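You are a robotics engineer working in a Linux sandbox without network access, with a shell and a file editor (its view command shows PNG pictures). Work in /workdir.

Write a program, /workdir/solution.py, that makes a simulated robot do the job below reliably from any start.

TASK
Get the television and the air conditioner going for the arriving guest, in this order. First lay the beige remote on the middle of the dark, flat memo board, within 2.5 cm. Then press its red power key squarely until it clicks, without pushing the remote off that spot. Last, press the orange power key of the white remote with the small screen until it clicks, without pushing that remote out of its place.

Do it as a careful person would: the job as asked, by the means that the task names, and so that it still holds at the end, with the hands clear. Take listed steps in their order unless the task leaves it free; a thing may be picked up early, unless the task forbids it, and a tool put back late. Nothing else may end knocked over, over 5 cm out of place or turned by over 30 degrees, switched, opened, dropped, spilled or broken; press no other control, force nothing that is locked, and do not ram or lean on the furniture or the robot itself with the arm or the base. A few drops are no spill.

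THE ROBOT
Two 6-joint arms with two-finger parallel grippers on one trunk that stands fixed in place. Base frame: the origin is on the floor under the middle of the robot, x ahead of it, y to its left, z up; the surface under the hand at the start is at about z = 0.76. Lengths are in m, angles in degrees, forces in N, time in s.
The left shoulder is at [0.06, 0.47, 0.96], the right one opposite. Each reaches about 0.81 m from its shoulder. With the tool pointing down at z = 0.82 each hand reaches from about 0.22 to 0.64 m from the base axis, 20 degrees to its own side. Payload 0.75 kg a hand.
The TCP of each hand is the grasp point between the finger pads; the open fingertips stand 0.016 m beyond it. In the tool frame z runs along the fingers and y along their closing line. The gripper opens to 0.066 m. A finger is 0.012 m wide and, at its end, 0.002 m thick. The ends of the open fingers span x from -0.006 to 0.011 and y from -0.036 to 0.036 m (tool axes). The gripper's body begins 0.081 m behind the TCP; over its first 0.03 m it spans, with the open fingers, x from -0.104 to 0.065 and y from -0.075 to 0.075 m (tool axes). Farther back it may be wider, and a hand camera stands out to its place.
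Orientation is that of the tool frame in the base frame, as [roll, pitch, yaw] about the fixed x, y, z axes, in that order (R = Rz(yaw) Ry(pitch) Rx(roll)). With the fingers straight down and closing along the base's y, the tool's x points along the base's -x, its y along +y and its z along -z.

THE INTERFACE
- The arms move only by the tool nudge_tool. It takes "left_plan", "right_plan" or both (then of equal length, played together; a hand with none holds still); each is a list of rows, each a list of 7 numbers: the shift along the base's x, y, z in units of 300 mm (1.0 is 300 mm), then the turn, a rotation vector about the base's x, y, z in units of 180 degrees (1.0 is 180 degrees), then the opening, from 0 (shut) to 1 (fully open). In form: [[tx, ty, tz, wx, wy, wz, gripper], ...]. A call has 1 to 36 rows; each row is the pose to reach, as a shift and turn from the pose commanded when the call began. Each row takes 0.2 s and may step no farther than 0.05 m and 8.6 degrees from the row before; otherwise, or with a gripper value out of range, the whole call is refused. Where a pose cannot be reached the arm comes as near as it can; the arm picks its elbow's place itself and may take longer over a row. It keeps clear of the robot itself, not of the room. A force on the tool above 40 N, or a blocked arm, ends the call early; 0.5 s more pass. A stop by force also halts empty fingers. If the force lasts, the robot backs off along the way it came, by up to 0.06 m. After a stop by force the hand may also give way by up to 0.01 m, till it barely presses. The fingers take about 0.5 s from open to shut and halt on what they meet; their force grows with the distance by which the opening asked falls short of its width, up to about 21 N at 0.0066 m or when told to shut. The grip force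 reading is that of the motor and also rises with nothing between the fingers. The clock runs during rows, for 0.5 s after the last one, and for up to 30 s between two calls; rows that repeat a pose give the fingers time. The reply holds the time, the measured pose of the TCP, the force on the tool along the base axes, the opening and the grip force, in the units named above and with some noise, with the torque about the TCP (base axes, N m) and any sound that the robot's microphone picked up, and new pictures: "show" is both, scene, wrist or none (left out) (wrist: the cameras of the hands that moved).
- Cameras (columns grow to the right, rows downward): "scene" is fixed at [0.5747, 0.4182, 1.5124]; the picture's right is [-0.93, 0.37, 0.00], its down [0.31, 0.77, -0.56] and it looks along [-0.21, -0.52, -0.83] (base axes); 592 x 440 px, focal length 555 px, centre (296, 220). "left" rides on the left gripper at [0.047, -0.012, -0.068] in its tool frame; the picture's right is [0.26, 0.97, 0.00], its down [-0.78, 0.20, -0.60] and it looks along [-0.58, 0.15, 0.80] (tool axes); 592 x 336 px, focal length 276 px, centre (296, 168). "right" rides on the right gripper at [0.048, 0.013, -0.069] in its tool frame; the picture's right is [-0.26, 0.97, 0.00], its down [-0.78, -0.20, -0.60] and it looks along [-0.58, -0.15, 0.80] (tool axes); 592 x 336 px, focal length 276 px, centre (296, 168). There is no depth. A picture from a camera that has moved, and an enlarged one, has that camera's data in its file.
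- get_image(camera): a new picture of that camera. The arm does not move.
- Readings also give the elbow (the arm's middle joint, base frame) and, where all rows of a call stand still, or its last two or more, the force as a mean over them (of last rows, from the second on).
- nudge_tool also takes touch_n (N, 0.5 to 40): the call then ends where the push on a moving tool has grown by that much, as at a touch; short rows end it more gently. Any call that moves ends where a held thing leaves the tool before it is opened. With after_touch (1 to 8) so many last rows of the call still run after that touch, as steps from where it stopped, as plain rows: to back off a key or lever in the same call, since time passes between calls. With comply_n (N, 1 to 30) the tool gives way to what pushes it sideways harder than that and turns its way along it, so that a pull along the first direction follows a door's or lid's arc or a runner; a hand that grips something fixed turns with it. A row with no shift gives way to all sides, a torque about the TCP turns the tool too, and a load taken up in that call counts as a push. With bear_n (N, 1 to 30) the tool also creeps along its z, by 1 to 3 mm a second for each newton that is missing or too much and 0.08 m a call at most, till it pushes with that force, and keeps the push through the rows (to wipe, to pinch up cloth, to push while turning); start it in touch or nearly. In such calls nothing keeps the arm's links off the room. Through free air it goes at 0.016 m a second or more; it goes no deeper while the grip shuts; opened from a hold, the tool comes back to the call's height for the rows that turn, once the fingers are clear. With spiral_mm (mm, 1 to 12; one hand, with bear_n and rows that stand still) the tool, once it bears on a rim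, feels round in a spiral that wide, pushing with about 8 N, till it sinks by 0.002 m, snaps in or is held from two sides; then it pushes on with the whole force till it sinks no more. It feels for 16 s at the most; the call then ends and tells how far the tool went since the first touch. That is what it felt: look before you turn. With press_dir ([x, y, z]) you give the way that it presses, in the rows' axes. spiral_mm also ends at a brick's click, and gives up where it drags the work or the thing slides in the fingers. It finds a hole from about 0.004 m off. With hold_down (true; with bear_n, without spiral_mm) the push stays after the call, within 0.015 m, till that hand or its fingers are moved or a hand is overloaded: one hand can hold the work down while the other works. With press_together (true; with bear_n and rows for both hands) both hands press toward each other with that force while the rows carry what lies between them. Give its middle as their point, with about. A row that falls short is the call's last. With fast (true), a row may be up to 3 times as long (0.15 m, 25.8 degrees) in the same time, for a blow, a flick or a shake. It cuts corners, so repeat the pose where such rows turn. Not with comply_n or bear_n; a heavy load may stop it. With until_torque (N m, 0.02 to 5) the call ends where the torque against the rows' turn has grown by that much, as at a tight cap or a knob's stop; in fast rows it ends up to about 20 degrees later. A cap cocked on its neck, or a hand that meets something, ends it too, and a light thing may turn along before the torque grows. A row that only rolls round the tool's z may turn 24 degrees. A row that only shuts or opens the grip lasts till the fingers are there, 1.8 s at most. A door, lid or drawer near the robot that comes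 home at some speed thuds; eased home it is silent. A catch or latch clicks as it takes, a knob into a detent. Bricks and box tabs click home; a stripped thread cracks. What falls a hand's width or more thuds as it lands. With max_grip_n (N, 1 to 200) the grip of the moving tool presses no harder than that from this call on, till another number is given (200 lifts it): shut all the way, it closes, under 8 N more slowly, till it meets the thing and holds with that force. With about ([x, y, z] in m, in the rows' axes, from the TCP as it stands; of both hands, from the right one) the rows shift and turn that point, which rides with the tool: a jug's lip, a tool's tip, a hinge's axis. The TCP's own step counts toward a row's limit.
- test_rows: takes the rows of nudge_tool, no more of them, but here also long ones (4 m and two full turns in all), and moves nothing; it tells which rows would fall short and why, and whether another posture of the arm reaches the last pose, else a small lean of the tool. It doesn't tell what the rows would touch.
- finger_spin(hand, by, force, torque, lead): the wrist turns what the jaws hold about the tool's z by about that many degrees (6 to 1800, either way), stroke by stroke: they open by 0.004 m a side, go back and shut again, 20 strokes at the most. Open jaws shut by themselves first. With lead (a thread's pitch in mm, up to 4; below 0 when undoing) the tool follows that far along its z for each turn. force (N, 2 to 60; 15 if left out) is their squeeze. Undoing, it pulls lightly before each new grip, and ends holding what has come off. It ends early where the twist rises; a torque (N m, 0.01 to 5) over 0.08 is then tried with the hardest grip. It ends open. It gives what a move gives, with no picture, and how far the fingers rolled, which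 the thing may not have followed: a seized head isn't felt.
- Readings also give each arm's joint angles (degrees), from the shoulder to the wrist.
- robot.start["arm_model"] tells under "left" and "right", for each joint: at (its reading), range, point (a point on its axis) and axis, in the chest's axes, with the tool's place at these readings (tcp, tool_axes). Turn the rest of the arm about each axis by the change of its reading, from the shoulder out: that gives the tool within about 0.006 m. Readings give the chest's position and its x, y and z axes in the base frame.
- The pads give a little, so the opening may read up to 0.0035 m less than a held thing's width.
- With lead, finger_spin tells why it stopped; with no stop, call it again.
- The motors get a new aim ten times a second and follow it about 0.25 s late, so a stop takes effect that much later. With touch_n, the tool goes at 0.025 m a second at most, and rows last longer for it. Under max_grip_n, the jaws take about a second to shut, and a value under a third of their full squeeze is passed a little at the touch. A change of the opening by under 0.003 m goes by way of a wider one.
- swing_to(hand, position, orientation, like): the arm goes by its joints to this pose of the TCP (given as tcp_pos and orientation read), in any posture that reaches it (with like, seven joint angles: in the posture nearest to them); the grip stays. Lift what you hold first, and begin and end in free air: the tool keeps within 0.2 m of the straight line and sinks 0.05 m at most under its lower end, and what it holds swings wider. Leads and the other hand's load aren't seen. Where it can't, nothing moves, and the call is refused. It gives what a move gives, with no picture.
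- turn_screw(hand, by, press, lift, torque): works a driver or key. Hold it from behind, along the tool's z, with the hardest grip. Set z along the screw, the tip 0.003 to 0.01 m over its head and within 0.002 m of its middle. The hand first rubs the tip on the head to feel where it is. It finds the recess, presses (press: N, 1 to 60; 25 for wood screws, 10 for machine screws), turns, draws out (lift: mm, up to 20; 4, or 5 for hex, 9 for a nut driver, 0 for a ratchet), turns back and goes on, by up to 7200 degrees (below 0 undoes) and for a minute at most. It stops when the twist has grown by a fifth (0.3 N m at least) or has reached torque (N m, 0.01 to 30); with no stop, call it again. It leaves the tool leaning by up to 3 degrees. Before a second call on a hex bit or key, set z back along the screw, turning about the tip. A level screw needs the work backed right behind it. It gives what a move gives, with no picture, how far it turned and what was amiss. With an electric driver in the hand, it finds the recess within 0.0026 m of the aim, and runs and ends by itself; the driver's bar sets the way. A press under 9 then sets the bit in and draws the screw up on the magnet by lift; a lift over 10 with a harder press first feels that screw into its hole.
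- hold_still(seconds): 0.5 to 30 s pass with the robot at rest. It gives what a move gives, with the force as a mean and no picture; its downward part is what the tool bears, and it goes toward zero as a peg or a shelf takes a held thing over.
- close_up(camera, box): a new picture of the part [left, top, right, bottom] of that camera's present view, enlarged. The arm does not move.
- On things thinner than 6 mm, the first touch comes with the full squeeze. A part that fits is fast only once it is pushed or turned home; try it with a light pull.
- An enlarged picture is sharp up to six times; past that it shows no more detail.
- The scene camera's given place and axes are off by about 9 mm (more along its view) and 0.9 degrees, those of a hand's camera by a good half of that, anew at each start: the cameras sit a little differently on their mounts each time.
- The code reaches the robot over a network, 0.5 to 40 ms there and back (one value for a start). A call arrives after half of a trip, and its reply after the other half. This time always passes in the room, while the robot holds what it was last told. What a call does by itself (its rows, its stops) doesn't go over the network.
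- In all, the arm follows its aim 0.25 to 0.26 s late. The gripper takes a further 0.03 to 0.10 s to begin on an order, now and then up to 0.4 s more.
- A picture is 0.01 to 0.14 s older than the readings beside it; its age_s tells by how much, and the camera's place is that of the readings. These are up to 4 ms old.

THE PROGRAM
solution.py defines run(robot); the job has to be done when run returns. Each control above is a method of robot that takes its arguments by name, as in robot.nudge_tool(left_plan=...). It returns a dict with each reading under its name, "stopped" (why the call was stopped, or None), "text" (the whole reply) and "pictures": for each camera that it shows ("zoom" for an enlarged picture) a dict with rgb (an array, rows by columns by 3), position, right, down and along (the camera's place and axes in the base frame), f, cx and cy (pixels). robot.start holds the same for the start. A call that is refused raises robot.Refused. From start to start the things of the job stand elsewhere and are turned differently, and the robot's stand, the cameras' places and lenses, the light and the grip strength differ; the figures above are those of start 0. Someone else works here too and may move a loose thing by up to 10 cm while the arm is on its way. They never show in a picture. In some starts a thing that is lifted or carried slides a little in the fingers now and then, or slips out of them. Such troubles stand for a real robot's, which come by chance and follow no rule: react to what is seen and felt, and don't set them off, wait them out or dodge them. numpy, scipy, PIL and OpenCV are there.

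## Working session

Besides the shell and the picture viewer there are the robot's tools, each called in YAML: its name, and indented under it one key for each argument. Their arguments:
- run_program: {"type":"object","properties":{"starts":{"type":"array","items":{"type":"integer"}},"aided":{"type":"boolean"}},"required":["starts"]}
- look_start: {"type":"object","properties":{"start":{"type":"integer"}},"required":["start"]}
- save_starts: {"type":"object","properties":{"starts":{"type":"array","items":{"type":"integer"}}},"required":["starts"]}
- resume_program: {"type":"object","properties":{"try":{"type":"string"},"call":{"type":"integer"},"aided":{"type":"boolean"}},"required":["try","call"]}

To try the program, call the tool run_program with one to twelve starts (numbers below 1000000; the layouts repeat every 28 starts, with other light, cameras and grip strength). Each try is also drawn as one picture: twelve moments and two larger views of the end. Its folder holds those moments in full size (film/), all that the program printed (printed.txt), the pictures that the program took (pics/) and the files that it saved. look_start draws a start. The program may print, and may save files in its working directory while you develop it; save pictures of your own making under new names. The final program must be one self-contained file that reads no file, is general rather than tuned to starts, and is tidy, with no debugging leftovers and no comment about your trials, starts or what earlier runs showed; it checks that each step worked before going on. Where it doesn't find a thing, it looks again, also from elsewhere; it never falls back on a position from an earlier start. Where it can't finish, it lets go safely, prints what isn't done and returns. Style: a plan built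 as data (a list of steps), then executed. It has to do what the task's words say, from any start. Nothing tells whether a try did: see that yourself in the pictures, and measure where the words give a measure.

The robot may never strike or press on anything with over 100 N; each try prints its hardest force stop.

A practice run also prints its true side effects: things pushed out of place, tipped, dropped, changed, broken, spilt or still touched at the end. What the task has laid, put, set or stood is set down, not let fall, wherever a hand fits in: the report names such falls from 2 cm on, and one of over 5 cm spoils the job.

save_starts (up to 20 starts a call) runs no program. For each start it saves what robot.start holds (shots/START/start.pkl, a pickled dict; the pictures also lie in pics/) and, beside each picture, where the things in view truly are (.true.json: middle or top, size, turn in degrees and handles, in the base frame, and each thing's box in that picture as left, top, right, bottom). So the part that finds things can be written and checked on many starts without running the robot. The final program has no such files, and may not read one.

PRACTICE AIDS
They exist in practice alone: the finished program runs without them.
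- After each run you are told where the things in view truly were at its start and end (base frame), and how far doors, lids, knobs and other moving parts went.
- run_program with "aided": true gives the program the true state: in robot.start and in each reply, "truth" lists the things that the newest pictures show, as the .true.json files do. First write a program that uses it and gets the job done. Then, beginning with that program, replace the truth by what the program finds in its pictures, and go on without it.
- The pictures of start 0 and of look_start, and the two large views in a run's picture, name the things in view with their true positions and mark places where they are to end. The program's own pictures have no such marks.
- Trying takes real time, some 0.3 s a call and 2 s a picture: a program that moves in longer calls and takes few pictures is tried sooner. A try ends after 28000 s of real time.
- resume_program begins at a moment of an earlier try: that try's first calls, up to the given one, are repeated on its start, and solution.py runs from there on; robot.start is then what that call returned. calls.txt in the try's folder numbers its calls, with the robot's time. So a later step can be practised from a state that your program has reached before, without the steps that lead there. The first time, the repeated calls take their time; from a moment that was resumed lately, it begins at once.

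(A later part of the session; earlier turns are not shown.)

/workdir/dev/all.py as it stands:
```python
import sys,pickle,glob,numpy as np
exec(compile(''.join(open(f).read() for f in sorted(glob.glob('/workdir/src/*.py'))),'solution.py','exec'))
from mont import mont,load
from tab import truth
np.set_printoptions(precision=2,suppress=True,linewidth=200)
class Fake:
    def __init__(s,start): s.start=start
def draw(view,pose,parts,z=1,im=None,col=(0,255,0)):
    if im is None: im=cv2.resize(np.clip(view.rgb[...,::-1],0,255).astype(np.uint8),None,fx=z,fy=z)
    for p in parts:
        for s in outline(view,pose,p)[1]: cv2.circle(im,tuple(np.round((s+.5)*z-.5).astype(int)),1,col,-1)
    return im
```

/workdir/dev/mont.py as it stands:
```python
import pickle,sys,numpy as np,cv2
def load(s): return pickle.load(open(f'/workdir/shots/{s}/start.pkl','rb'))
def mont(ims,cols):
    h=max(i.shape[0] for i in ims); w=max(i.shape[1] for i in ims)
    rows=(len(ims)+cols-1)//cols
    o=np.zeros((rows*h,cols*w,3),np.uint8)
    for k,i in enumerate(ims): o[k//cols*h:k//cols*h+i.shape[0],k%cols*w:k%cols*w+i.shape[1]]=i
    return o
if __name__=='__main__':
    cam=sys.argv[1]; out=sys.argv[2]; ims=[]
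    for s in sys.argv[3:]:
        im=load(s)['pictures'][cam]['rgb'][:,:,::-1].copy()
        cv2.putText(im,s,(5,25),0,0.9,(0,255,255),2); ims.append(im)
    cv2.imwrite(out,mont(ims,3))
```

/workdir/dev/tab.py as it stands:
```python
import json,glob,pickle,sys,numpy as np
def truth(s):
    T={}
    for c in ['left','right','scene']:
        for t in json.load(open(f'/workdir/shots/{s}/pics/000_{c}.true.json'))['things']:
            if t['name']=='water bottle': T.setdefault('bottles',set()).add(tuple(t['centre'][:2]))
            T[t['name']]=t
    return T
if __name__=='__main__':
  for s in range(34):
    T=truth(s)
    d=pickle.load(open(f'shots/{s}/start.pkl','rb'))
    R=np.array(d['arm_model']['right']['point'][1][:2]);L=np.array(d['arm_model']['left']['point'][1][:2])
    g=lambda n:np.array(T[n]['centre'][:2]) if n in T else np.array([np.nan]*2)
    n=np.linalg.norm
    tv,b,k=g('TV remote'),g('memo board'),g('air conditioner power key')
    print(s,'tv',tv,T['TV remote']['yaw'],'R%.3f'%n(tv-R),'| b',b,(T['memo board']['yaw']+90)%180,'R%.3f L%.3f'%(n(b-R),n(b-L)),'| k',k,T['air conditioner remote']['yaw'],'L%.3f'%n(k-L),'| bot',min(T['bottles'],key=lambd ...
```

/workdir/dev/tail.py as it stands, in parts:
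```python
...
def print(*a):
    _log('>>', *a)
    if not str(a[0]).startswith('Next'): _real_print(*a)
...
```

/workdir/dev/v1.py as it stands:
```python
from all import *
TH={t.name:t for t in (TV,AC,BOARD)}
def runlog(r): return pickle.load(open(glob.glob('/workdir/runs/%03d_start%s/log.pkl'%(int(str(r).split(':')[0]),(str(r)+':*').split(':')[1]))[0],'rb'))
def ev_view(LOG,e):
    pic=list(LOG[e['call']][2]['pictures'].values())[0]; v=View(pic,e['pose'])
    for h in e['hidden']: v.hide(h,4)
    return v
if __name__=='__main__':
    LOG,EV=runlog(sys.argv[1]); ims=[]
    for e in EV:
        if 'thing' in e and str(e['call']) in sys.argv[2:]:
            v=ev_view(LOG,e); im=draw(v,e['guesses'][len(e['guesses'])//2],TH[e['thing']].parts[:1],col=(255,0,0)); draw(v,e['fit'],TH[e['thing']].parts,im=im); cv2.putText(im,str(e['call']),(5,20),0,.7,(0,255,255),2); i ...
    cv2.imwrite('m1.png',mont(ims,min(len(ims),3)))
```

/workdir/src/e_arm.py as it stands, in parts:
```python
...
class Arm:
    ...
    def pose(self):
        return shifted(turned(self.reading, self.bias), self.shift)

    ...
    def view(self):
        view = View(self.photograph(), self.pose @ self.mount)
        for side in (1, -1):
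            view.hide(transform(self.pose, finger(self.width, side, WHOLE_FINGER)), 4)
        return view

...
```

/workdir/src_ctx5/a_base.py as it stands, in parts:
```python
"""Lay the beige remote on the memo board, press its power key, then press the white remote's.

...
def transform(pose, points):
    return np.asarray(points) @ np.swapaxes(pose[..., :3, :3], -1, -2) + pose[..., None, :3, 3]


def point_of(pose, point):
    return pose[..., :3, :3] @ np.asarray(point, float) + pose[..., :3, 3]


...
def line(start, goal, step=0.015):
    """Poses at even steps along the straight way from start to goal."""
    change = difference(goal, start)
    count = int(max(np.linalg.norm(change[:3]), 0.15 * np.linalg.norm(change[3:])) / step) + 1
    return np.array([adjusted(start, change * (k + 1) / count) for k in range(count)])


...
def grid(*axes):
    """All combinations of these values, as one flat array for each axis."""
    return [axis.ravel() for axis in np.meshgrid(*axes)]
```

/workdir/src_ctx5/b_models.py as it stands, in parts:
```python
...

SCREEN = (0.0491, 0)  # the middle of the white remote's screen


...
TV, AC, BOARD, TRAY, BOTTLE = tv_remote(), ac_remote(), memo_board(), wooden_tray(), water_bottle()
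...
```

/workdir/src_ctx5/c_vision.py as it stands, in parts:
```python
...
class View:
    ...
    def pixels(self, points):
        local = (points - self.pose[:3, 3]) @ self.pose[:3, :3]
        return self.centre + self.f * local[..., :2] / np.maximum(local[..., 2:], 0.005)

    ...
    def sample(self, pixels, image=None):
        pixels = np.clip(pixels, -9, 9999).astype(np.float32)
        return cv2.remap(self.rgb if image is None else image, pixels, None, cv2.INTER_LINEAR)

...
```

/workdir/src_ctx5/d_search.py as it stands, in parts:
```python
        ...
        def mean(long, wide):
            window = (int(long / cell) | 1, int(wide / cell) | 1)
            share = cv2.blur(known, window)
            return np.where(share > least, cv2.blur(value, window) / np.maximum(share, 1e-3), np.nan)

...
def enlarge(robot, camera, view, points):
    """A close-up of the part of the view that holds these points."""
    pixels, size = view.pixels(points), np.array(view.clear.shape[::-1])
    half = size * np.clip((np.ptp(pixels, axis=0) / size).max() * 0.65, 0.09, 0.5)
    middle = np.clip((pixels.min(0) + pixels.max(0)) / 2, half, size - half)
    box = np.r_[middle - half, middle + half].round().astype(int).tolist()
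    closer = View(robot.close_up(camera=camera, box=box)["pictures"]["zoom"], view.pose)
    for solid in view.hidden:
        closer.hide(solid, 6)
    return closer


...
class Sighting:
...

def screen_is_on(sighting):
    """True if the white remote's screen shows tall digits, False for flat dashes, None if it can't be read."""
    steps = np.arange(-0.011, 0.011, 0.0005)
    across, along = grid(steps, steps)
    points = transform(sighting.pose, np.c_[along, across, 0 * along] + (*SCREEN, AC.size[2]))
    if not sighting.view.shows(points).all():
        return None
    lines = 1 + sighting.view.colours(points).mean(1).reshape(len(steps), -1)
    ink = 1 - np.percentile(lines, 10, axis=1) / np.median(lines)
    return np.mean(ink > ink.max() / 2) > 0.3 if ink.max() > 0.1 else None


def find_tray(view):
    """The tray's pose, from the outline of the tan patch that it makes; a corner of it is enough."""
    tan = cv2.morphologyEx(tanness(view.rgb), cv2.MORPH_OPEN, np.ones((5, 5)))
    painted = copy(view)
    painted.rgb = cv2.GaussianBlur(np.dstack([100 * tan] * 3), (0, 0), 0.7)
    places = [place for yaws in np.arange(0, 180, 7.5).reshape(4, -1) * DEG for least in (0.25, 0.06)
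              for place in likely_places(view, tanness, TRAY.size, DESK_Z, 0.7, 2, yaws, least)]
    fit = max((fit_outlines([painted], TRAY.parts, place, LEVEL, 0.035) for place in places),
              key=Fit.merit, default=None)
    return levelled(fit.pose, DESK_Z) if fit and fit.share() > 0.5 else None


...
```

```bash
cd /workdir; sed -n '/\[30 72\]/,/\[197/p' runs/023_start55/log.txt | grep -v "steer\|anchor.*XX" | grep "SURVEY\|hold\|board\|CARRY\|anchor\|lineup" | cut -c1-210 | head -70
```

```text
[30 72]   anchor right [-0.8  0.7 -0.5 -0.2  0.4  0.5] shift [  9.1 -10.4   3.5] bias [2.3 1.  0. ]
[32 75]   lineup [0.9 0.2 0. ] h 17.8 of 19
[33 75]   anchor right [-0.1 -0.2 -0.2 -0.1 -0.   0. ] shift [  9.3 -10.2   3.7] bias [ 2.4  1.  -0. ]
[41 83]   hold [-0.5  0.7  0.1  0.   0.  -0.2] 0.0381
[44 86]   hold [ 0. -0.  0.  0.  0. -0.] 0.0381
[48 100]   hold [ 0.   0.  -0.   0.1 -0.1 -0.1] 0.0381
[48 100]     fit memo board OK 1.00/20
[48 100]   anchor right [-10.1 -11.6   0.6   0.   -0.   -0. ] shift [19.3  1.4  3.1] bias [ 2.4  1.  -0. ]
[51 106]   lineup [-0.1  0.8  0. ] h 6.0 of 8
[65 123]     fit memo board OK 1.00/114
[65 123] SURVEY 11s  beige [ 592.8 -109.9  768. ] -113 (err [ 6.8 -8.9]) memo  [601.3 -95.4 760. ] 58 (err [ 7.3 -8.4]) white [578.3 133.5 760. ] -169 (err [ 5.3 -8.5]) gap 16.8 6
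[65 123] >> Next: lay the beige remote on the middle of the memo board
[65 123] CARRY 4s right cost 7 along -0 lean 25 roll 0 -> [601.3 -95.4] yaw -122 lift 26 last True
[68 144]   anchor right [ 9.6 14.6 -1.1  0.2  0.1 -0.8] shift [ 10.3 -13.    4.4] bias [2.2 1.  0.7]
[70 147]   anchor right [ 0.7 -0.5  0.4 -0.3 -0.6 -0. ] shift [ 10.4 -12.9   3.9] bias [2.5 1.6 0.8]
[72 148]   anchor right [0.7 0.2 0.2 0.4 0.5 0.1] shift [  9.3 -12.8   3.7] bias [2.1 1.1 0.7]
[74 150]   lineup [-0.1 -0.7  0. ] h 17.3 of 19
[75 150]   anchor right [-0.2  0.2 -0.1  0.   0.1  0.1] shift [  9.4 -12.9   3.8] bias [2.1 1.  0.7]
[84 160]   hold [-0.8  0.4  0.2 -0.1  0.   0.2] 0.0372
[87 163]   hold [ 0. -0. -0.  0.  0. -0.] 0.0372
[90 170]   hold [ 0.  0. -0.  0.  0.  0.] 0.0372
[90 170]     fit memo board OK 1.00/33
[90 170]   anchor right [ 7.9 13.   0.8 -0.   0.   0.5] shift [  1.4 -25.8   3. ] bias [2.1 1.  0.2]
[93 174]   lineup [ 0.1 -0.7  0. ] h 8.8 of 8
[107 192]     fit memo board OK 1.00/115
[107 192] SURVEY 12s  beige [606.1 -79.2 768. ] -122 (err [ 7.1 -8.2]) memo  [599.1 -94.  760. ] 58 (err [ 7.1 -9. ]) white [578.3 133.5 760. ] -169 (err [ 5.3 -8.5]) gap 16.4 6
[107 192] >> Next: lay the beige remote on the middle of the memo board
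[107 192] CARRY 3s right cost 13 along 10 lean 35 roll 0 -> [599.1 -94. ] yaw -132 lift 26 last True
[110 214]   anchor right [-10.5 -12.1  -0.1   0.2   0.5   0.3] shift [ 10.7 -13.4   3.1] bias [ 2.   0.5 -0.1]
[112 216]   anchor right [ 0.1  0.8 -0.9  0.1 -0.1  0.1] shift [ 10.7 -14.    4.1] bias [ 1.8  0.6 -0.2]
[114 218]   anchor right [ 0.4  0.   0.4 -0.  -0.  -0.1] shift [ 10.4 -14.    3.7] bias [ 1.8  0.6 -0.1]
[116 220]   lineup [ 0.  -0.1  0. ] h 19.5 of 19
[117 220]   anchor right [-0.3  0.3 -0.3  0.1  0.1  0.2] shift [ 10.5 -14.3   4. ] bias [ 1.8  0.5 -0.3]
[125 229]   hold [-0.5 -1.5  0.1 -0.2 -0.2 -0.3] 0.0376
[128 232]   hold [-0.  0. -0. -0. -0.  0.] 0.0376
[131 239]   hold [ 0. -0.  0.  0.  0.  0.] 0.0376
[131 239]     fit memo board OK 1.00/21
[131 239]   anchor right [ 7.5 13.2  1.  -0.  -0.   0.2] shift [  3.  -27.4   3. ] bias [ 1.8  0.5 -0.5]
[136 246]   lineup [ 0.6 -1.3  0. ] h 4.7 of 8
[149 263]     fit memo board OK 1.00/119
[149 263] SURVEY 12s  beige [605.6 -80.6 768. ] -133 (err [ 7.6 -8.6]) memo  [599.1 -94.  760. ] 58 (err [ 7.1 -9. ]) white [578.3 133.5 760. ] -169 (err [ 5.3 -8.5]) gap 14.9 6
[149 263] >> Next: lay the beige remote on the middle of the memo board
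[149 263] CARRY 3s right cost 12 along 20 lean 30 roll 0 -> [599.1 -94. ] yaw -132 lift 26 last True
[152 285]   anchor right [ -5.2 -14.4   0.3  -0.4  -0.8  -0.5] shift [ 10.  -14.1   3. ] bias [ 2.2  1.4 -0. ]
[154 287]   anchor right [-0.1  0.5  0.2  0.5  0.5  0.1] shift [  9.4 -13.9   2.8] bias [ 1.7  0.9 -0.1]
[156 288]   anchor right [ 0.1  0.3 -0.2  0.   0.1  0.1] shift [  9.2 -14.2   2.9] bias [ 1.7  0.8 -0.2]
[158 291]   lineup [ 0.7 -0.7  0. ] h 20.0 of 19
[159 291]   anchor right [-0.2 -0.   0.1  0.   0.  -0. ] shift [  9.4 -14.1   2.9] bias [ 1.6  0.8 -0.2]
[167 300]   hold [-0.7  1.   0.6  0.1 -0.2  0.1] 0.0371
[170 302]   hold [ 0.1 -0.  -0.1  0.   0.1  0.1] 0.0371
[173 310]   hold [-0.   0.   0.  -0.1 -0.  -0. ] 0.0371
[173 310]     fit memo board OK 1.00/31
[173 310]   anchor right [ 3.1  5.9  0.1 -0.1  0.   0.2] shift [  6.1 -20.    2.8] bias [ 1.7  0.8 -0.4]
[175 314]   lineup [ 0.7 -0.6  0. ] h 9.5 of 8
[189 331]     fit memo board OK 1.00/125
[189 331] SURVEY 10s  beige [601.8 -88.5 768. ] -133 (err [ 6.8 -8.5]) memo  [599.1 -94.  760. ] 58 (err [ 7.1 -9. ]) white [578.3 133.5 760. ] -169 (err [ 5.3 -8.5]) gap 6.1 6
[193 350]   anchor right [  3.1 -10.4  -0.6  -1.1  -2.3  -1.8] shift [  9.2 -14.    5.1] bias [2.8 3.1 1.3]
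[195 352]   anchor right [0.  0.8 1.8 1.4 1.3 1.3] shift [  6.6 -11.6   3. ] bias [1.5 1.9 0.1]
```

```bash
cd /workdir/dev; cat > /tmp/q.py <<'E'
import sys; sys.path.insert(0,'/workdir/dev')
from v1 import *
LOG,EV=runlog('23:50'); ims=[]
for e in EV:
    if e.get('thing')=='white remote' and LOG[e['call']][0]=='close_up':
        v=ev_view(LOG,e); print(e['call'],e['ok'],screen_is_on(Sighting(v,e['fit'])))
        im=np.ascontiguousarray(list(LOG[e['call']][2]['pictures'].values())[0]['rgb'][...,::-1]); cv2.putText(im,str(e['call']),(5,20),0,.7,(0,255,255),2); ims.append(im)
cv2.imwrite('m1.png',mont(ims[-6:],3))
E
python3 /tmp/q.py
```

```text
6 True False
20 True False
61 True False
82 True False
104 True False
126 True False
147 True True
```

View /workdir/dev/m1.png

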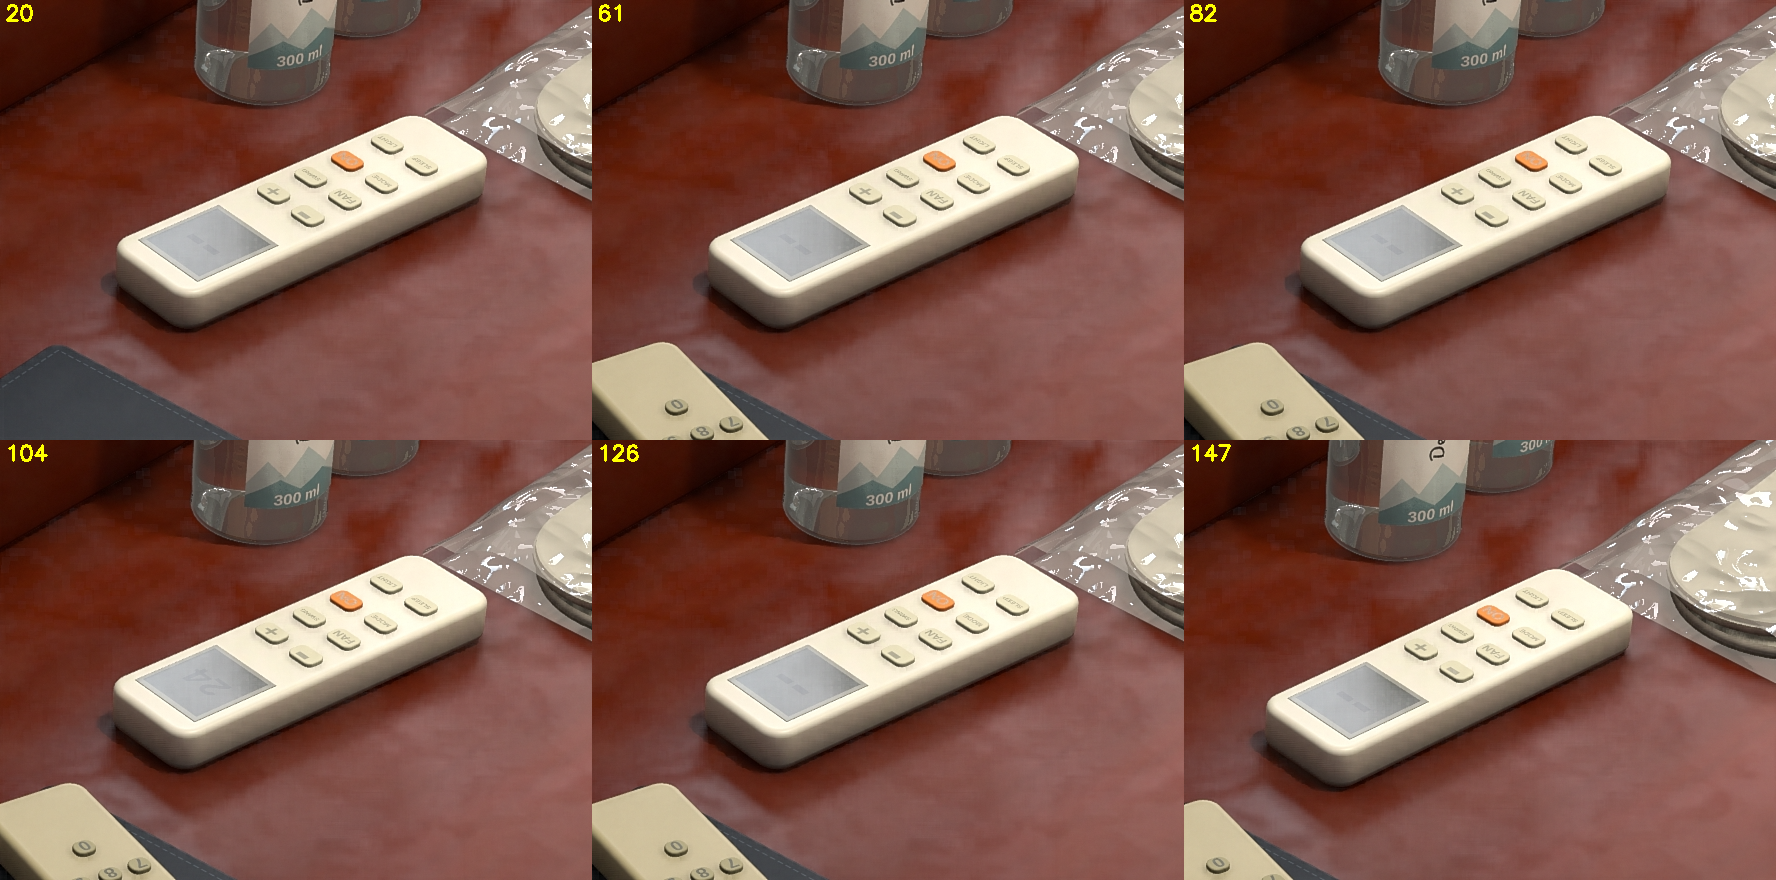

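```bash
cd /workdir/dev; cat all.py | head -40; cat > scr.py <<'E'
from v1 import *
steps=np.arange(-0.016,0.0161,0.00025)
def patch(v,pose):
    across,along=grid(steps,steps)
    pts=transform(pose,np.c_[along,across,0*along]+(*SCREEN,AC.size[2]))
    n=len(steps)
    px=v.pixels(pts).reshape(n,n,2)
    return v.sample(px), v.sample(px,v.clear)
if __name__=='__main__':
    D=[]
    for d in sorted(glob.glob('/workdir/runs/0[12]*_start*/log.pkl')):
        run=int(d.split('/')[-2][:3])
        if run<14: continue
        try: LOG,EV=pickle.load(open(d,'rb'))
        except Exception as e: print(d,e); continue
        for e in EV:
            if e.get('thing')=='white remote' and e.get('ok') and 'hidden' in e:
                v=ev_view(LOG,e); p,c=patch(v,e['fit'])
                n,k,r=LOG[e['call']]
                clicks=sum(str(r.get('heard')).count('click') for _,_,r in LOG[:e['call']+1])
                D.append(dict(run=d.split('/')[-2],call=e['call'],kind=n+':'+k['camera'],p=p.astype(np.float16),c=c,clicks=clicks,res=np.linalg.norm(point_of(e['fit'],(*SCREEN,0))-v.pose[:3,3])/v.f))
    pickle.dump(D,open('/tmp/scr.pkl','wb'))
    import collections
    print(collections.Counter((x['kind'],bool(x['c'][20:-20,20:-20].all())) for x in D))
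E
time python3 scr.py
```

```text
import sys,pickle,glob,numpy as np
exec(compile(''.join(open(f).read() for f in sorted(glob.glob('/workdir/src/*.py'))),'solution.py','exec'))
from mont import mont,load
from tab import truth
np.set_printoptions(precision=2,suppress=True,linewidth=200)
class Fake:
    def __init__(s,start): s.start=start
def draw(view,pose,parts,z=1,im=None,col=(0,255,0)):
    if im is None: im=cv2.resize(np.clip(view.rgb[...,::-1],0,255).astype(np.uint8),None,fx=z,fy=z)
    for p in parts:
        for s in outline(view,pose,p)[1]: cv2.circle(im,tuple(np.round((s+.5)*z-.5).astype(int)),1,col,-1)
    return im
Counter({('get_image:left', False): 742, ('close_up:scene', True): 215, ('get_image:left', True): 16})
real	0m6.569s
user	0m3.190s
sys	0m1.277s
```

```bash
cd /workdir/dev; cat > /tmp/q.py <<'E'
import sys; sys.path.insert(0,'/workdir/dev')
from v1 import *
D=[x for x in pickle.load(open('/tmp/scr.pkl','rb')) if x['kind']=='close_up:scene']
seen={}; 
for x in D: seen[(x['run'],x['clicks'] if x['clicks']>1 else 0)]=x
ims=[]
for x in seen.values():
    im=np.ascontiguousarray(np.clip(x['p'].astype(np.float32)[...,::-1],0,255).astype(np.uint8))
    cv2.putText(im,x['run'].replace('_start',':')+' %d'%x['clicks'],(2,10),0,.35,(0,255,255),1); ims.append(im)
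print(len(ims))
cv2.imwrite('m1.png',mont(ims[:96],12))
E
python3 /tmp/q.py
```

```text
101
```

View /workdir/dev/m1.png

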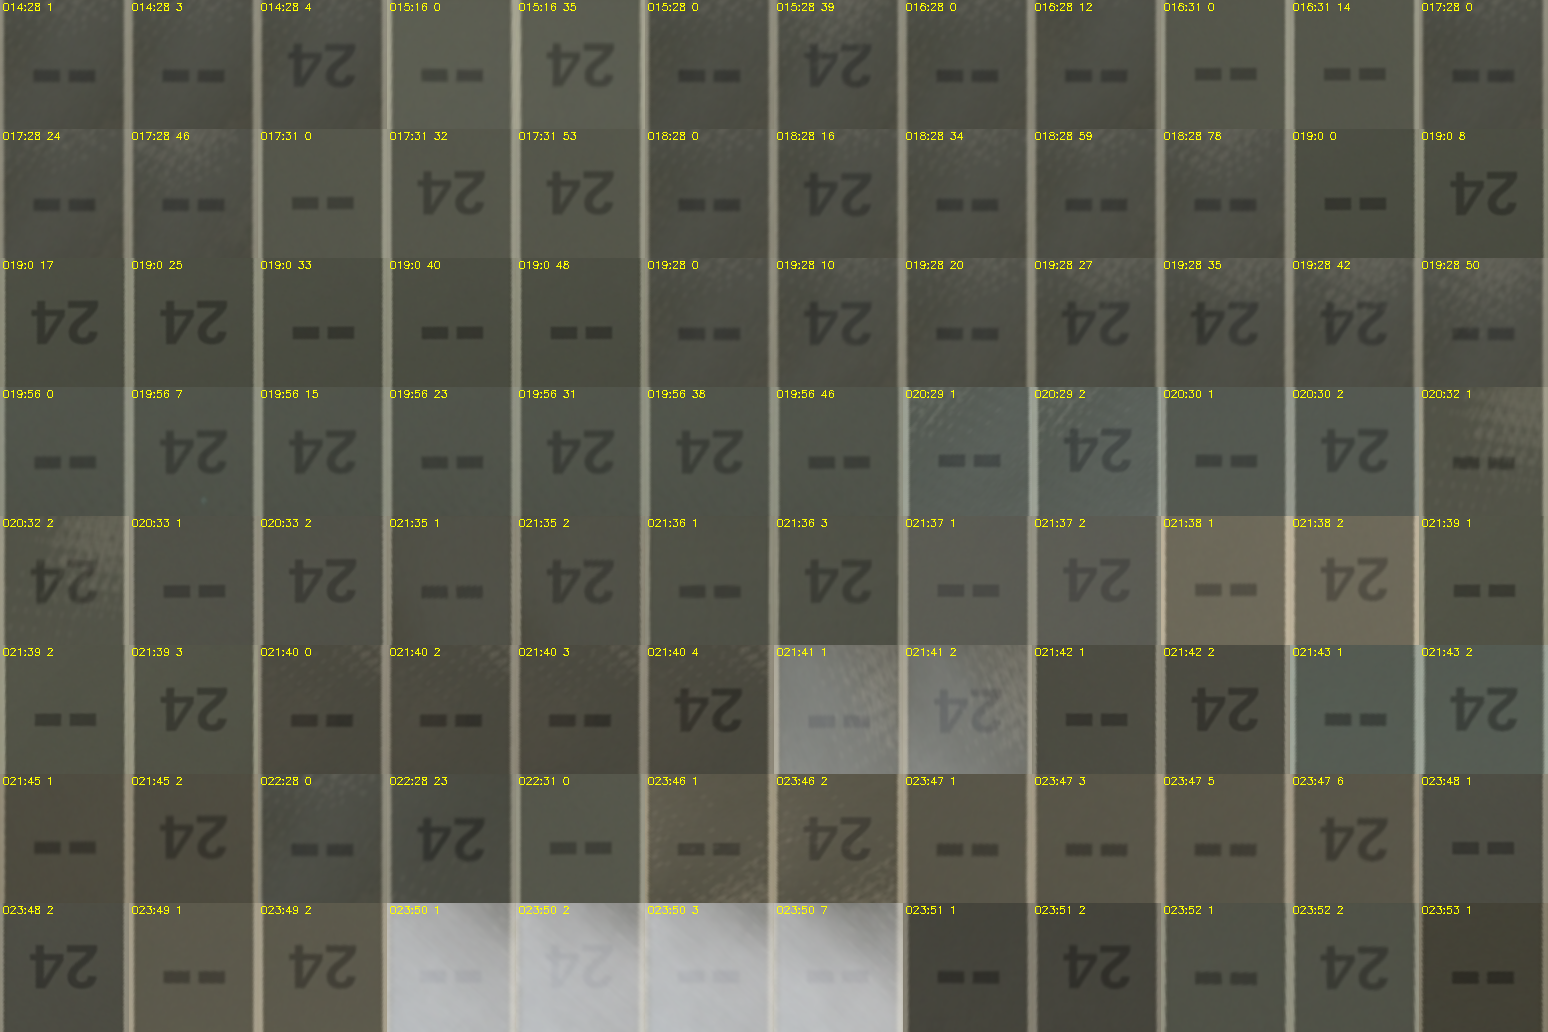

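```bash
cd /workdir/dev; cat > /tmp/q.py <<'E'
import sys; sys.path.insert(0,'/workdir/dev')
from v1 import *
D=[x for x in pickle.load(open('/tmp/scr.pkl','rb')) if x['kind']=='close_up:scene']
def g(run,c): return next(x for x in D if x['run']==run and x['clicks']==c)['p'].astype(np.float32).mean(2)
on=g('021_start42',2)+g('023_start48',2)+g('023_start51',2); off=g('021_start42',1)+g('023_start48',1)+g('023_start51',1)
ims=[]
for p in (on,off):
    p=p[16:-16,16:-16]; p=(p-p.min())/np.ptp(p)*255
    im=cv2.cvtColor(cv2.resize(p.astype(np.uint8),None,fx=8,fy=8),cv2.COLOR_GRAY2BGR)
    for k in range(-12,13,2):
        q=int((k+12)*32+4); cv2.line(im,(q,0),(q,999),(0,0,255),1); cv2.line(im,(0,q),(999,q),(0,0,255),1); cv2.putText(im,str(k),(q+2,12),0,.4,(255,0,0),1); cv2.putText(im,str(k),(2,q-2),0,.4,(255,0,0),1)
    ims.append(im)
cv2.imwrite('m1.png',np.hstack(ims))
E
python3 /tmp/q.py
```

```text
(no output)
```

View /workdir/dev/m1.png

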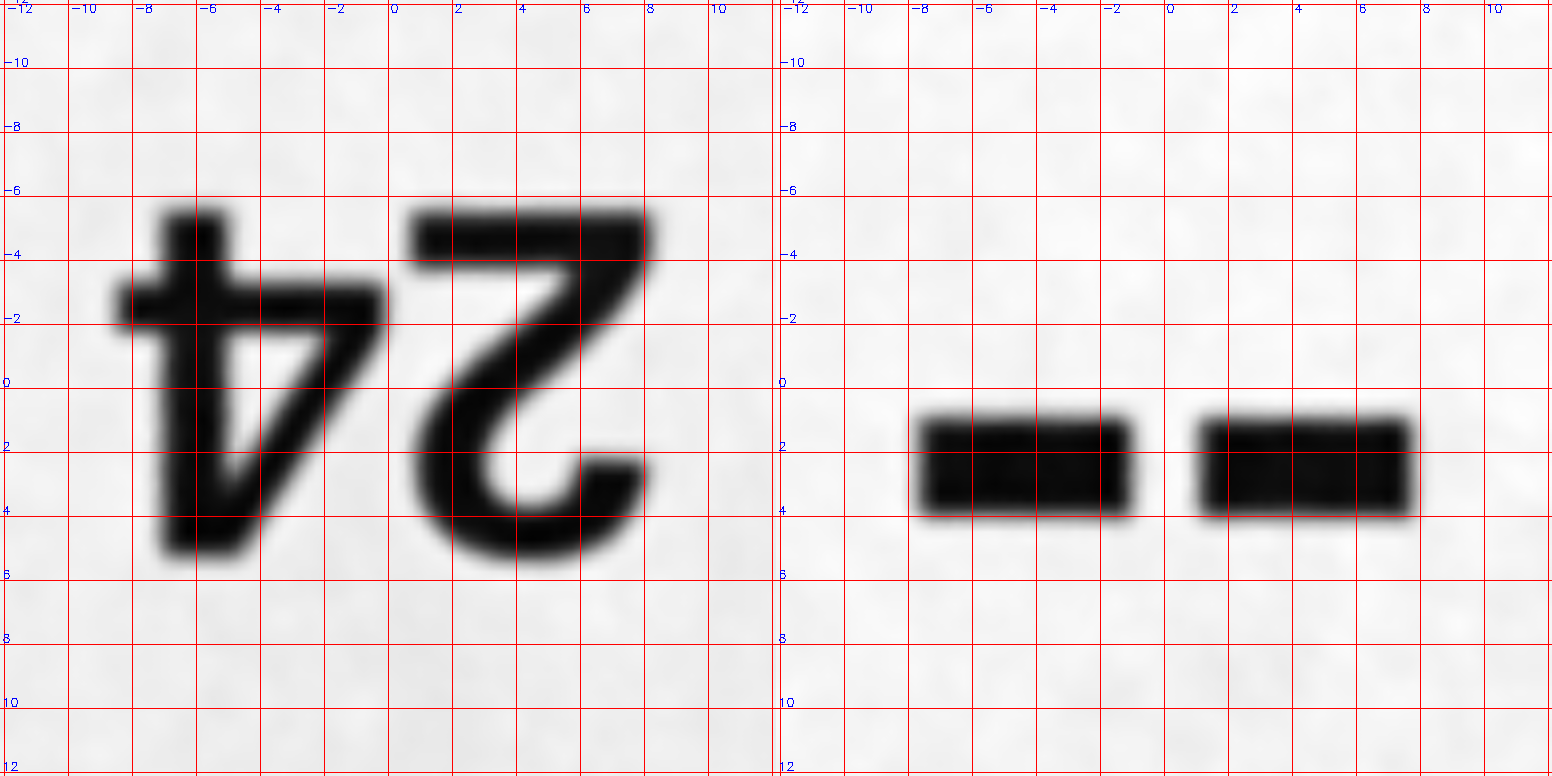

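```bash
cd /workdir; python3 - <<'E'
import re
p='src/b_models.py'; s=open(p).read()
s=s.replace('''SCREEN = (0.0491, 0)  # the middle of the white remote's screen
''','''# The middle of the white remote's screen, and the strokes that it shows: (across, along) in mm from there.
SCREEN = (0.0491, 0)
DIGITS_WHEN_ON = [[(1.5, -4.6), (7.3, -4.6), (7, -3.3), (2.5, 0.7), (2, 2.7), (3, 4.2), (6, 4.2), (7, 3)],
                  [(-6, -4.7), (-6, 4.4), (-5, 4.4), (-0.9, -2), (-0.9, -2.6), (-7.7, -2.6)]]
DASHES_WHEN_OFF = [[(side * 2, 2), (side * 6.8, 2), (side * 6.8, 3), (side * 2, 3)] for side in (1, -1)]
''')
open(p,'w').write(s)
p='src/d_search.py'; s=open(p).read()
a=s.index('def screen_is_on'); b=s.index('def find_tray')
s=s[:a]+'''def screen_is_on(sighting):
    """True if the white remote's screen shows digits, False for dashes, None if it can't be read."""
    across, along = np.meshgrid(*[np.arange(-48, 49) * 0.00025] * 2)
    points = transform(sighting.pose, np.dstack([along, across, 0 * along]) + (*SCREEN, AC.size[2]))
    shade = -sighting.view.sample(sighting.view.pixels(points)).mean(-1)

    def strokes_in(image):
        return cv2.GaussianBlur(image, (0, 0), 2) - cv2.GaussianBlur(image, (0, 0), 7)

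    def likeness(strokes):
        drawn = np.zeros(shade.shape, np.float32)
        cv2.polylines(drawn, [np.int32(np.round(np.multiply(stroke, 4) + 48)) for stroke in strokes], False, 1, 7)
        return cv2.matchTemplate(strokes_in(shade)[14:-14, 4:-4], strokes_in(drawn)[19:-19, 9:-9],
                                 cv2.TM_CCOEFF_NORMED).max()

    on, off = likeness(DIGITS_WHEN_ON), likeness(DASHES_WHEN_OFF)
    return on > off if max(on, off) > 0.5 and abs(on - off) > 0.2 else None


'''+s[b:]
open(p,'w').write(s)
E
cd dev; cat > /tmp/q.py <<'E'
import sys; sys.path.insert(0,'/workdir/dev')
from v1 import *
import v1, all as A
out=[]
mt=cv2.matchTemplate; sc=[]
def spy(*a): r=mt(*a); sc.append(r.max()); return r
cv2.matchTemplate=spy
for d in sorted(glob.glob('/workdir/runs/0[12]*_start*/log.pkl')):
    if int(d.split('/')[-2][:3])<14: continue
    LOG,EV=pickle.load(open(d,'rb'))
    for e in EV:
        if e.get('thing')=='white remote' and e.get('ok') and 'hidden' in e and LOG[e['call']][0]=='close_up':
            r=screen_is_on(Sighting(ev_view(LOG,e),e['fit'])); out.append((max(sc[-2:]),min(sc[-2:]),r,d.split('/')[-2],e['call']))
for o in sorted(out,key=lambda o:o[0]-o[1])[:22]: print('%.2f %.2f'%o[:2],*o[2:])
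print(len(out),np.percentile([o[1] for o in out],[0,50,100]))
E
python3 /tmp/q.py
```

```text
0.85 0.38 False 023_start50 147
0.88 0.40 False 021_start41 61
0.87 0.39 True 023_start54 106
0.88 0.38 False 021_start41 106
0.88 0.37 False 021_start41 6
0.84 0.33 False 023_start54 6
0.84 0.33 False 023_start54 83
0.84 0.33 False 023_start54 63
0.84 0.33 False 023_start54 20
0.89 0.37 False 021_start41 20
0.91 0.39 False 023_start50 20
0.89 0.37 False 023_start50 6
0.87 0.35 False 021_start41 126
0.91 0.36 False 023_start50 61
0.92 0.37 False 023_start50 82
0.91 0.36 False 020_start32 6
0.90 0.35 False 020_start32 62
0.90 0.35 False 020_start32 82
0.92 0.37 True 020_start32 103
0.91 0.36 False 020_start32 20
0.87 0.32 False 023_start50 126
0.91 0.36 True 023_start50 104
215 [0.32 0.37 0.4 ]
```

```bash
cd /workdir/dev; cat x1.py; cat x5.py | head -30; ls ../runs | tr '\n' ' '
```

```text
from v1 import *
import collections
for r in sys.argv[1:]:
    LOG,EV=runlog(r); state=False; tab=collections.defaultdict(list); errs=collections.defaultdict(list); place=None
    for e in EV:
        if 'reset' in e: place=e['reset']
        if 'exp' in e:
            place=e['place'] if place is None else place; o=''
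            ss=[]
            for pose,call in e['shots'][::-1]:
                v=View(LOG[call][2]['pictures']['zoom'],pose)
                f=max((fit_outlines([v],AC.parts[2:4],shifted(place,(x,y,0)),LEVEL,0.005) for x,y in ((0,0),(.003,0),(-.003,0),(0,.003),(0,-.003))),key=lambda f:f.matched.sum())
                if f.share()>.6: place=f.pose
                ss.append(screen_is_on(Sighting(v,place)) if f.share()>.75 else None)
            for s in ss[::-1]:
                o+='?' if s is None or state is None else 'T' if s!=state else '-'; state=s
            tab[e['exp']].append('%d%d%s'%(*e['heard'],o)); errs[e['exp']].append([np.linalg.norm(e['err'])*1e3,e['depth']*1e3,np.linalg.norm(e['F'])])
    for k,v in tab.items(): print(r,k,' '.join(v), '| err,depth,F mean',np.mean(errs[k],0).round(1),'max',np.max(errs[k],0).round(1))
from v1 import *
np.set_printoptions(precision=2,suppress=True,linewidth=200)
for run in sys.argv[1:]:
    LOG,EV=runlog(run)
    mv=[i for i,(n,k,r) in enumerate(LOG) if n=='nudge_tool']
    for a,b in zip(mv,mv[1:]):
        r0,r=LOG[a][2],LOG[b][2]; s='left' if 'left_plan' in LOG[b][1] else 'right'
        if r.get('heard') or r['stopped']:
            q=np.array(r[s+'_joint angles']); u=np.array([np.cos(q[0]*DEG),np.sin(q[0]*DEG),0])
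            f=lambda r:(np.array(r[s+'_wrist_force'])@u, r[s+'_wrist_force'][2])
            print(b,len(LOG[b][1][s+'_plan']),'dq',(q-r0[s+'_joint angles'])[[1,3,5]],'F0 %.0f %.0f'%f(r0),'F1 %.0f %.0f'%f(r),r.get('heard'),(r['stopped'] or '')[:18])
003_start0 004_start3 005_start6 006_start6 007_start6 008_start23 008_start3 009_start16 009_start23 009_start24 010_start16 013_start28 013_start29 013_start30 013_start32 013_start33 013_start35 014_start28 015_start16 015_start28 016_start28 016_start31 017_start28 017_start31 018_start28 019_start0 019_start28 019_start56 020_start29 020_start30 020_start32 020_start33 021_start35 021_start36 021_start37 021_start38 021_start39 021_start40 021_start41 021_start42 021_start43 021_start45 022_start28 022_start31 023_start46 023_start47 023_start48 023_start49 023_start50 023_start51 023_start52 023_start53 023_start54 023_start55 
```

```bash
cd /workdir/dev; python3 x1.py 15:16 15:28 16:28 16:31 17:28 17:31 18:28 19:0 19:28 19:56 22:28 2>&1 | cut -c1-250
```

```text
Traceback (most recent call last):
  File "/workdir/dev/x1.py", line 10, in <module>
    for pose,call in e['shots'][::-1]:
                     ~^^^^^^^^^
KeyError: 'shots'
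```

```bash
cd /workdir/dev; for r in 15:28 16:28 16:31 17:28 17:31 18:28 19:0 19:28 19:56 22:28; do python3 x1.py $r 2>&1 | grep -v "^ \|Traceback" | cut -c1-250; done
```

```text
KeyError: 'shots'
16:28 ('ramp', 0.012, 0.022) 10T- 20T- 10T- | err,depth,F mean [ 0.9 -1.5 22.9] max [ 1.5 -1.3 26.5]
16:28 ('ramp', 0.025, 0.022) 10T- 10T- 20T- | err,depth,F mean [ 1.8 -1.2 18.3] max [ 2.5 -0.5 28.6]
16:28 ('ramp', 0.046, 0.022) 10T- 10T- | err,depth,F mean [ 1.  -1.2 22.5] max [ 1.3 -1.2 23.8]
16:28 ('two', 0.046, 0.022) 10T- 10T- | err,depth,F mean [ 1.6 -1.5 24.6] max [ 2.3 -1.5 26.6]
16:31 ('ramp', 0.012, 0.022) 10T- 10T- 10T- | err,depth,F mean [ 1.3 -0.7 22. ] max [ 1.6 -0.4 28. ]
16:31 ('ramp', 0.025, 0.022) 10T- 10T- 10T- | err,depth,F mean [ 1.8 -0.9 22.6] max [ 2.1 -0.8 28.5]
16:31 ('ramp', 0.046, 0.022) 10T- 10T- 40-- | err,depth,F mean [ 1.2 -0.7 17.7] max [ 2.2 -0.2 24.7]
16:31 ('two', 0.046, 0.022) 10T- 10T- | err,depth,F mean [ 1.2 -0.9 22.2] max [ 2.  -0.8 24.2]
17:28 ('ramp', 0.011, 0.013) 10T 10T 10T 10T 10T 10T 10T 10T 10T 10T 10T 10T 10T 10T | err,depth,F mean [ 1.1 -1.2 14.9] max [ 2.5 -1.1 19.2]
17:28 ('ramp', 0.035, 0.013) 10T 40- 10T 10T 10T 10T 10T 10T 10T 10T 10T 10T 10- 10T | err,depth,F mean [ 1.1 -1.2 14.7] max [ 2.  -0.5 19.5]
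17:28 ('two', 0.046, 0.013) 10T 10T 10T 10T 10T 10T 10T 10T 10T 10T 10T 20T 10T 10T | err,depth,F mean [ 1.6 -1.2 14.7] max [ 2.8 -0.9 26.1]
17:31 ('ramp', 0.011, 0.013) 10T 10T 10T 20- 10T 10T 10T 10T 10T 10T 10T 10T 10T 10T | err,depth,F mean [ 1.4 -0.5 16.9] max [ 2.3 -0.  26.9]
17:31 ('ramp', 0.035, 0.013) 10T 10T 10T 10T 10T 44- 10T 10T 10T 10T 10T 10T 10T 10T | err,depth,F mean [ 0.7 -0.4 15.7] max [ 1.4 -0.  26.1]
17:31 ('two', 0.046, 0.013) 20T 10T 10T 20- 11- 10T 10T 10T 10T 10T 10- 10T 10T 10T | err,depth,F mean [ 1.7 -0.5 16.8] max [ 2.7 -0.2 23.1]
18:28 (10, 0) 20- 10T 10T 10T 10T 10T 10T 10T 20T 10T 10T 10T 10T 10T | err,depth,F mean [ 1.4 -1.2 16. ] max [ 2.5 -0.8 21.8]
18:28 (10, 0.0012) 10- 20- 10- 20- 10- 10T 10T 20- 10- 10T 10T 10- 20- 10T | err,depth,F mean [ 1.5 -1.1 14.9] max [ 2.8 -0.8 22.9]
18:28 (0, 0) 10- 11- 21- 10- 22T 20T 10T 11- 10T 11- 20T 10T 20- 10- | err,depth,F mean [ 1.3 -1.2 18.5] max [ 2.5 -0.7 24.2]
18:28 (22, 0) 10T 10T 20- 10T 20T 10T 20- 10T 10T 20T 10T 10- 20- 10T | err,depth,F mean [ 1.7 -0.6 16. ] max [ 2.7 -0.3 20.1]
19:0 (10, 0) 10? 10? 20? 10? 10? 10? 10? | err,depth,F mean [ 1.2 -0.8 14.5] max [ 2.  -0.6 15.6]
19:0 (10, 10) 10? 10T 20- 10T 20T 10T 10T | err,depth,F mean [ 0.9 -0.8 15.4] max [ 1.5 -0.7 21.8]
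19:0 (10, 20) 10T 20- 10T 10T 10T 10T 10T | err,depth,F mean [ 1.4 -1.1 14.2] max [ 2.1 -0.8 20.3]
19:0 (0, 15) 10T 10T 10T 10T 20T 10T 10T | err,depth,F mean [ 1.2 -0.9 13.5] max [ 1.9 -0.6 17.5]
19:0 (20, 15) 10? 10? 10? 10? 10? 10? 10? | err,depth,F mean [ 1.4 -0.3 15.5] max [ 2.  -0.1 17. ]
19:0 (5, 5) 10? 20- 10T 10T 10T 10T 10T | err,depth,F mean [ 1.5 -0.8 17.9] max [ 2.2 -0.5 22.5]
19:28 (10, 0) 20T 10T 10- 20- 10- 20- 10T | err,depth,F mean [ 0.9 -1.1 15.8] max [ 1.4 -0.9 21.6]
19:28 (10, 10) 10T 20T 10T 20- 10T 10T 20- | err,depth,F mean [ 1.2 -1.3 16. ] max [ 1.6 -1.1 20.5]
19:28 (10, 20) 10? 10? 10? 10T 10T 10T 10T | err,depth,F mean [ 0.9 -1.5 15.7] max [ 1.9 -1.2 18.8]
19:28 (0, 15) 10T 20- 10T 10T 10T 10T 10T | err,depth,F mean [ 1.9 -1.4 13.5] max [ 3.1 -1.2 23.9]
19:28 (20, 15) 10T 10T 10T 10- 10T 10T 10T | err,depth,F mean [ 1.3 -0.6 17.3] max [ 2.5 -0.3 19.7]
19:28 (5, 5) 10- 10- 20- 10T 10- 10T 10T | err,depth,F mean [ 2.1 -1.4 17.5] max [ 3.1 -1.2 24.2]
19:56 (10, 0) 10? 10? 10? 10? 10? 10? 10? | err,depth,F mean [ 1.9 -1.3 15.8] max [ 2.5 -1.  21.7]
19:56 (10, 10) 10? 10? 10? 20? 10? 10? 10? | err,depth,F mean [ 1.6 -1.3 16.6] max [ 2.1 -1.1 22. ]
19:56 (10, 20) 10? 10? 10? 10? 10? 10? 20? | err,depth,F mean [ 1.4 -1.4 15.6] max [ 2.5 -1.1 22. ]
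19:56 (0, 15) 10? 10? 10? 10? 20? 10? 10? | err,depth,F mean [ 1.6 -1.4 16.7] max [ 2.9 -1.  21.9]
19:56 (20, 15) 10? 10? 10? 10? 10? 10? 10? | err,depth,F mean [ 1.5 -0.5 16.8] max [ 2.6 -0.2 20.7]
19:56 (5, 5) 10? 10? 10? 10? 10? 20? 10? | err,depth,F mean [ 1.7 -1.3 15.4] max [ 2.6 -1.  24. ]
22:28 (0, 0.002, 0.011) 10T 10? | err,depth,F mean [ 1.  -1.  13.3] max [ 1.  -1.  13.4]
22:28 (1, 0.002, 0.011) 10T 10? 10? 10? 10T 10T 20- | err,depth,F mean [ 3.1 -1.2 20.6] max [ 4.5 -1.  26. ]
22:28 (2, 0.002, 0.011) 10T 20? 20? 10T 30T 10T 30T | err,depth,F mean [ 4.5 -1.1 14.1] max [ 6.2 -0.8 16.5]
```

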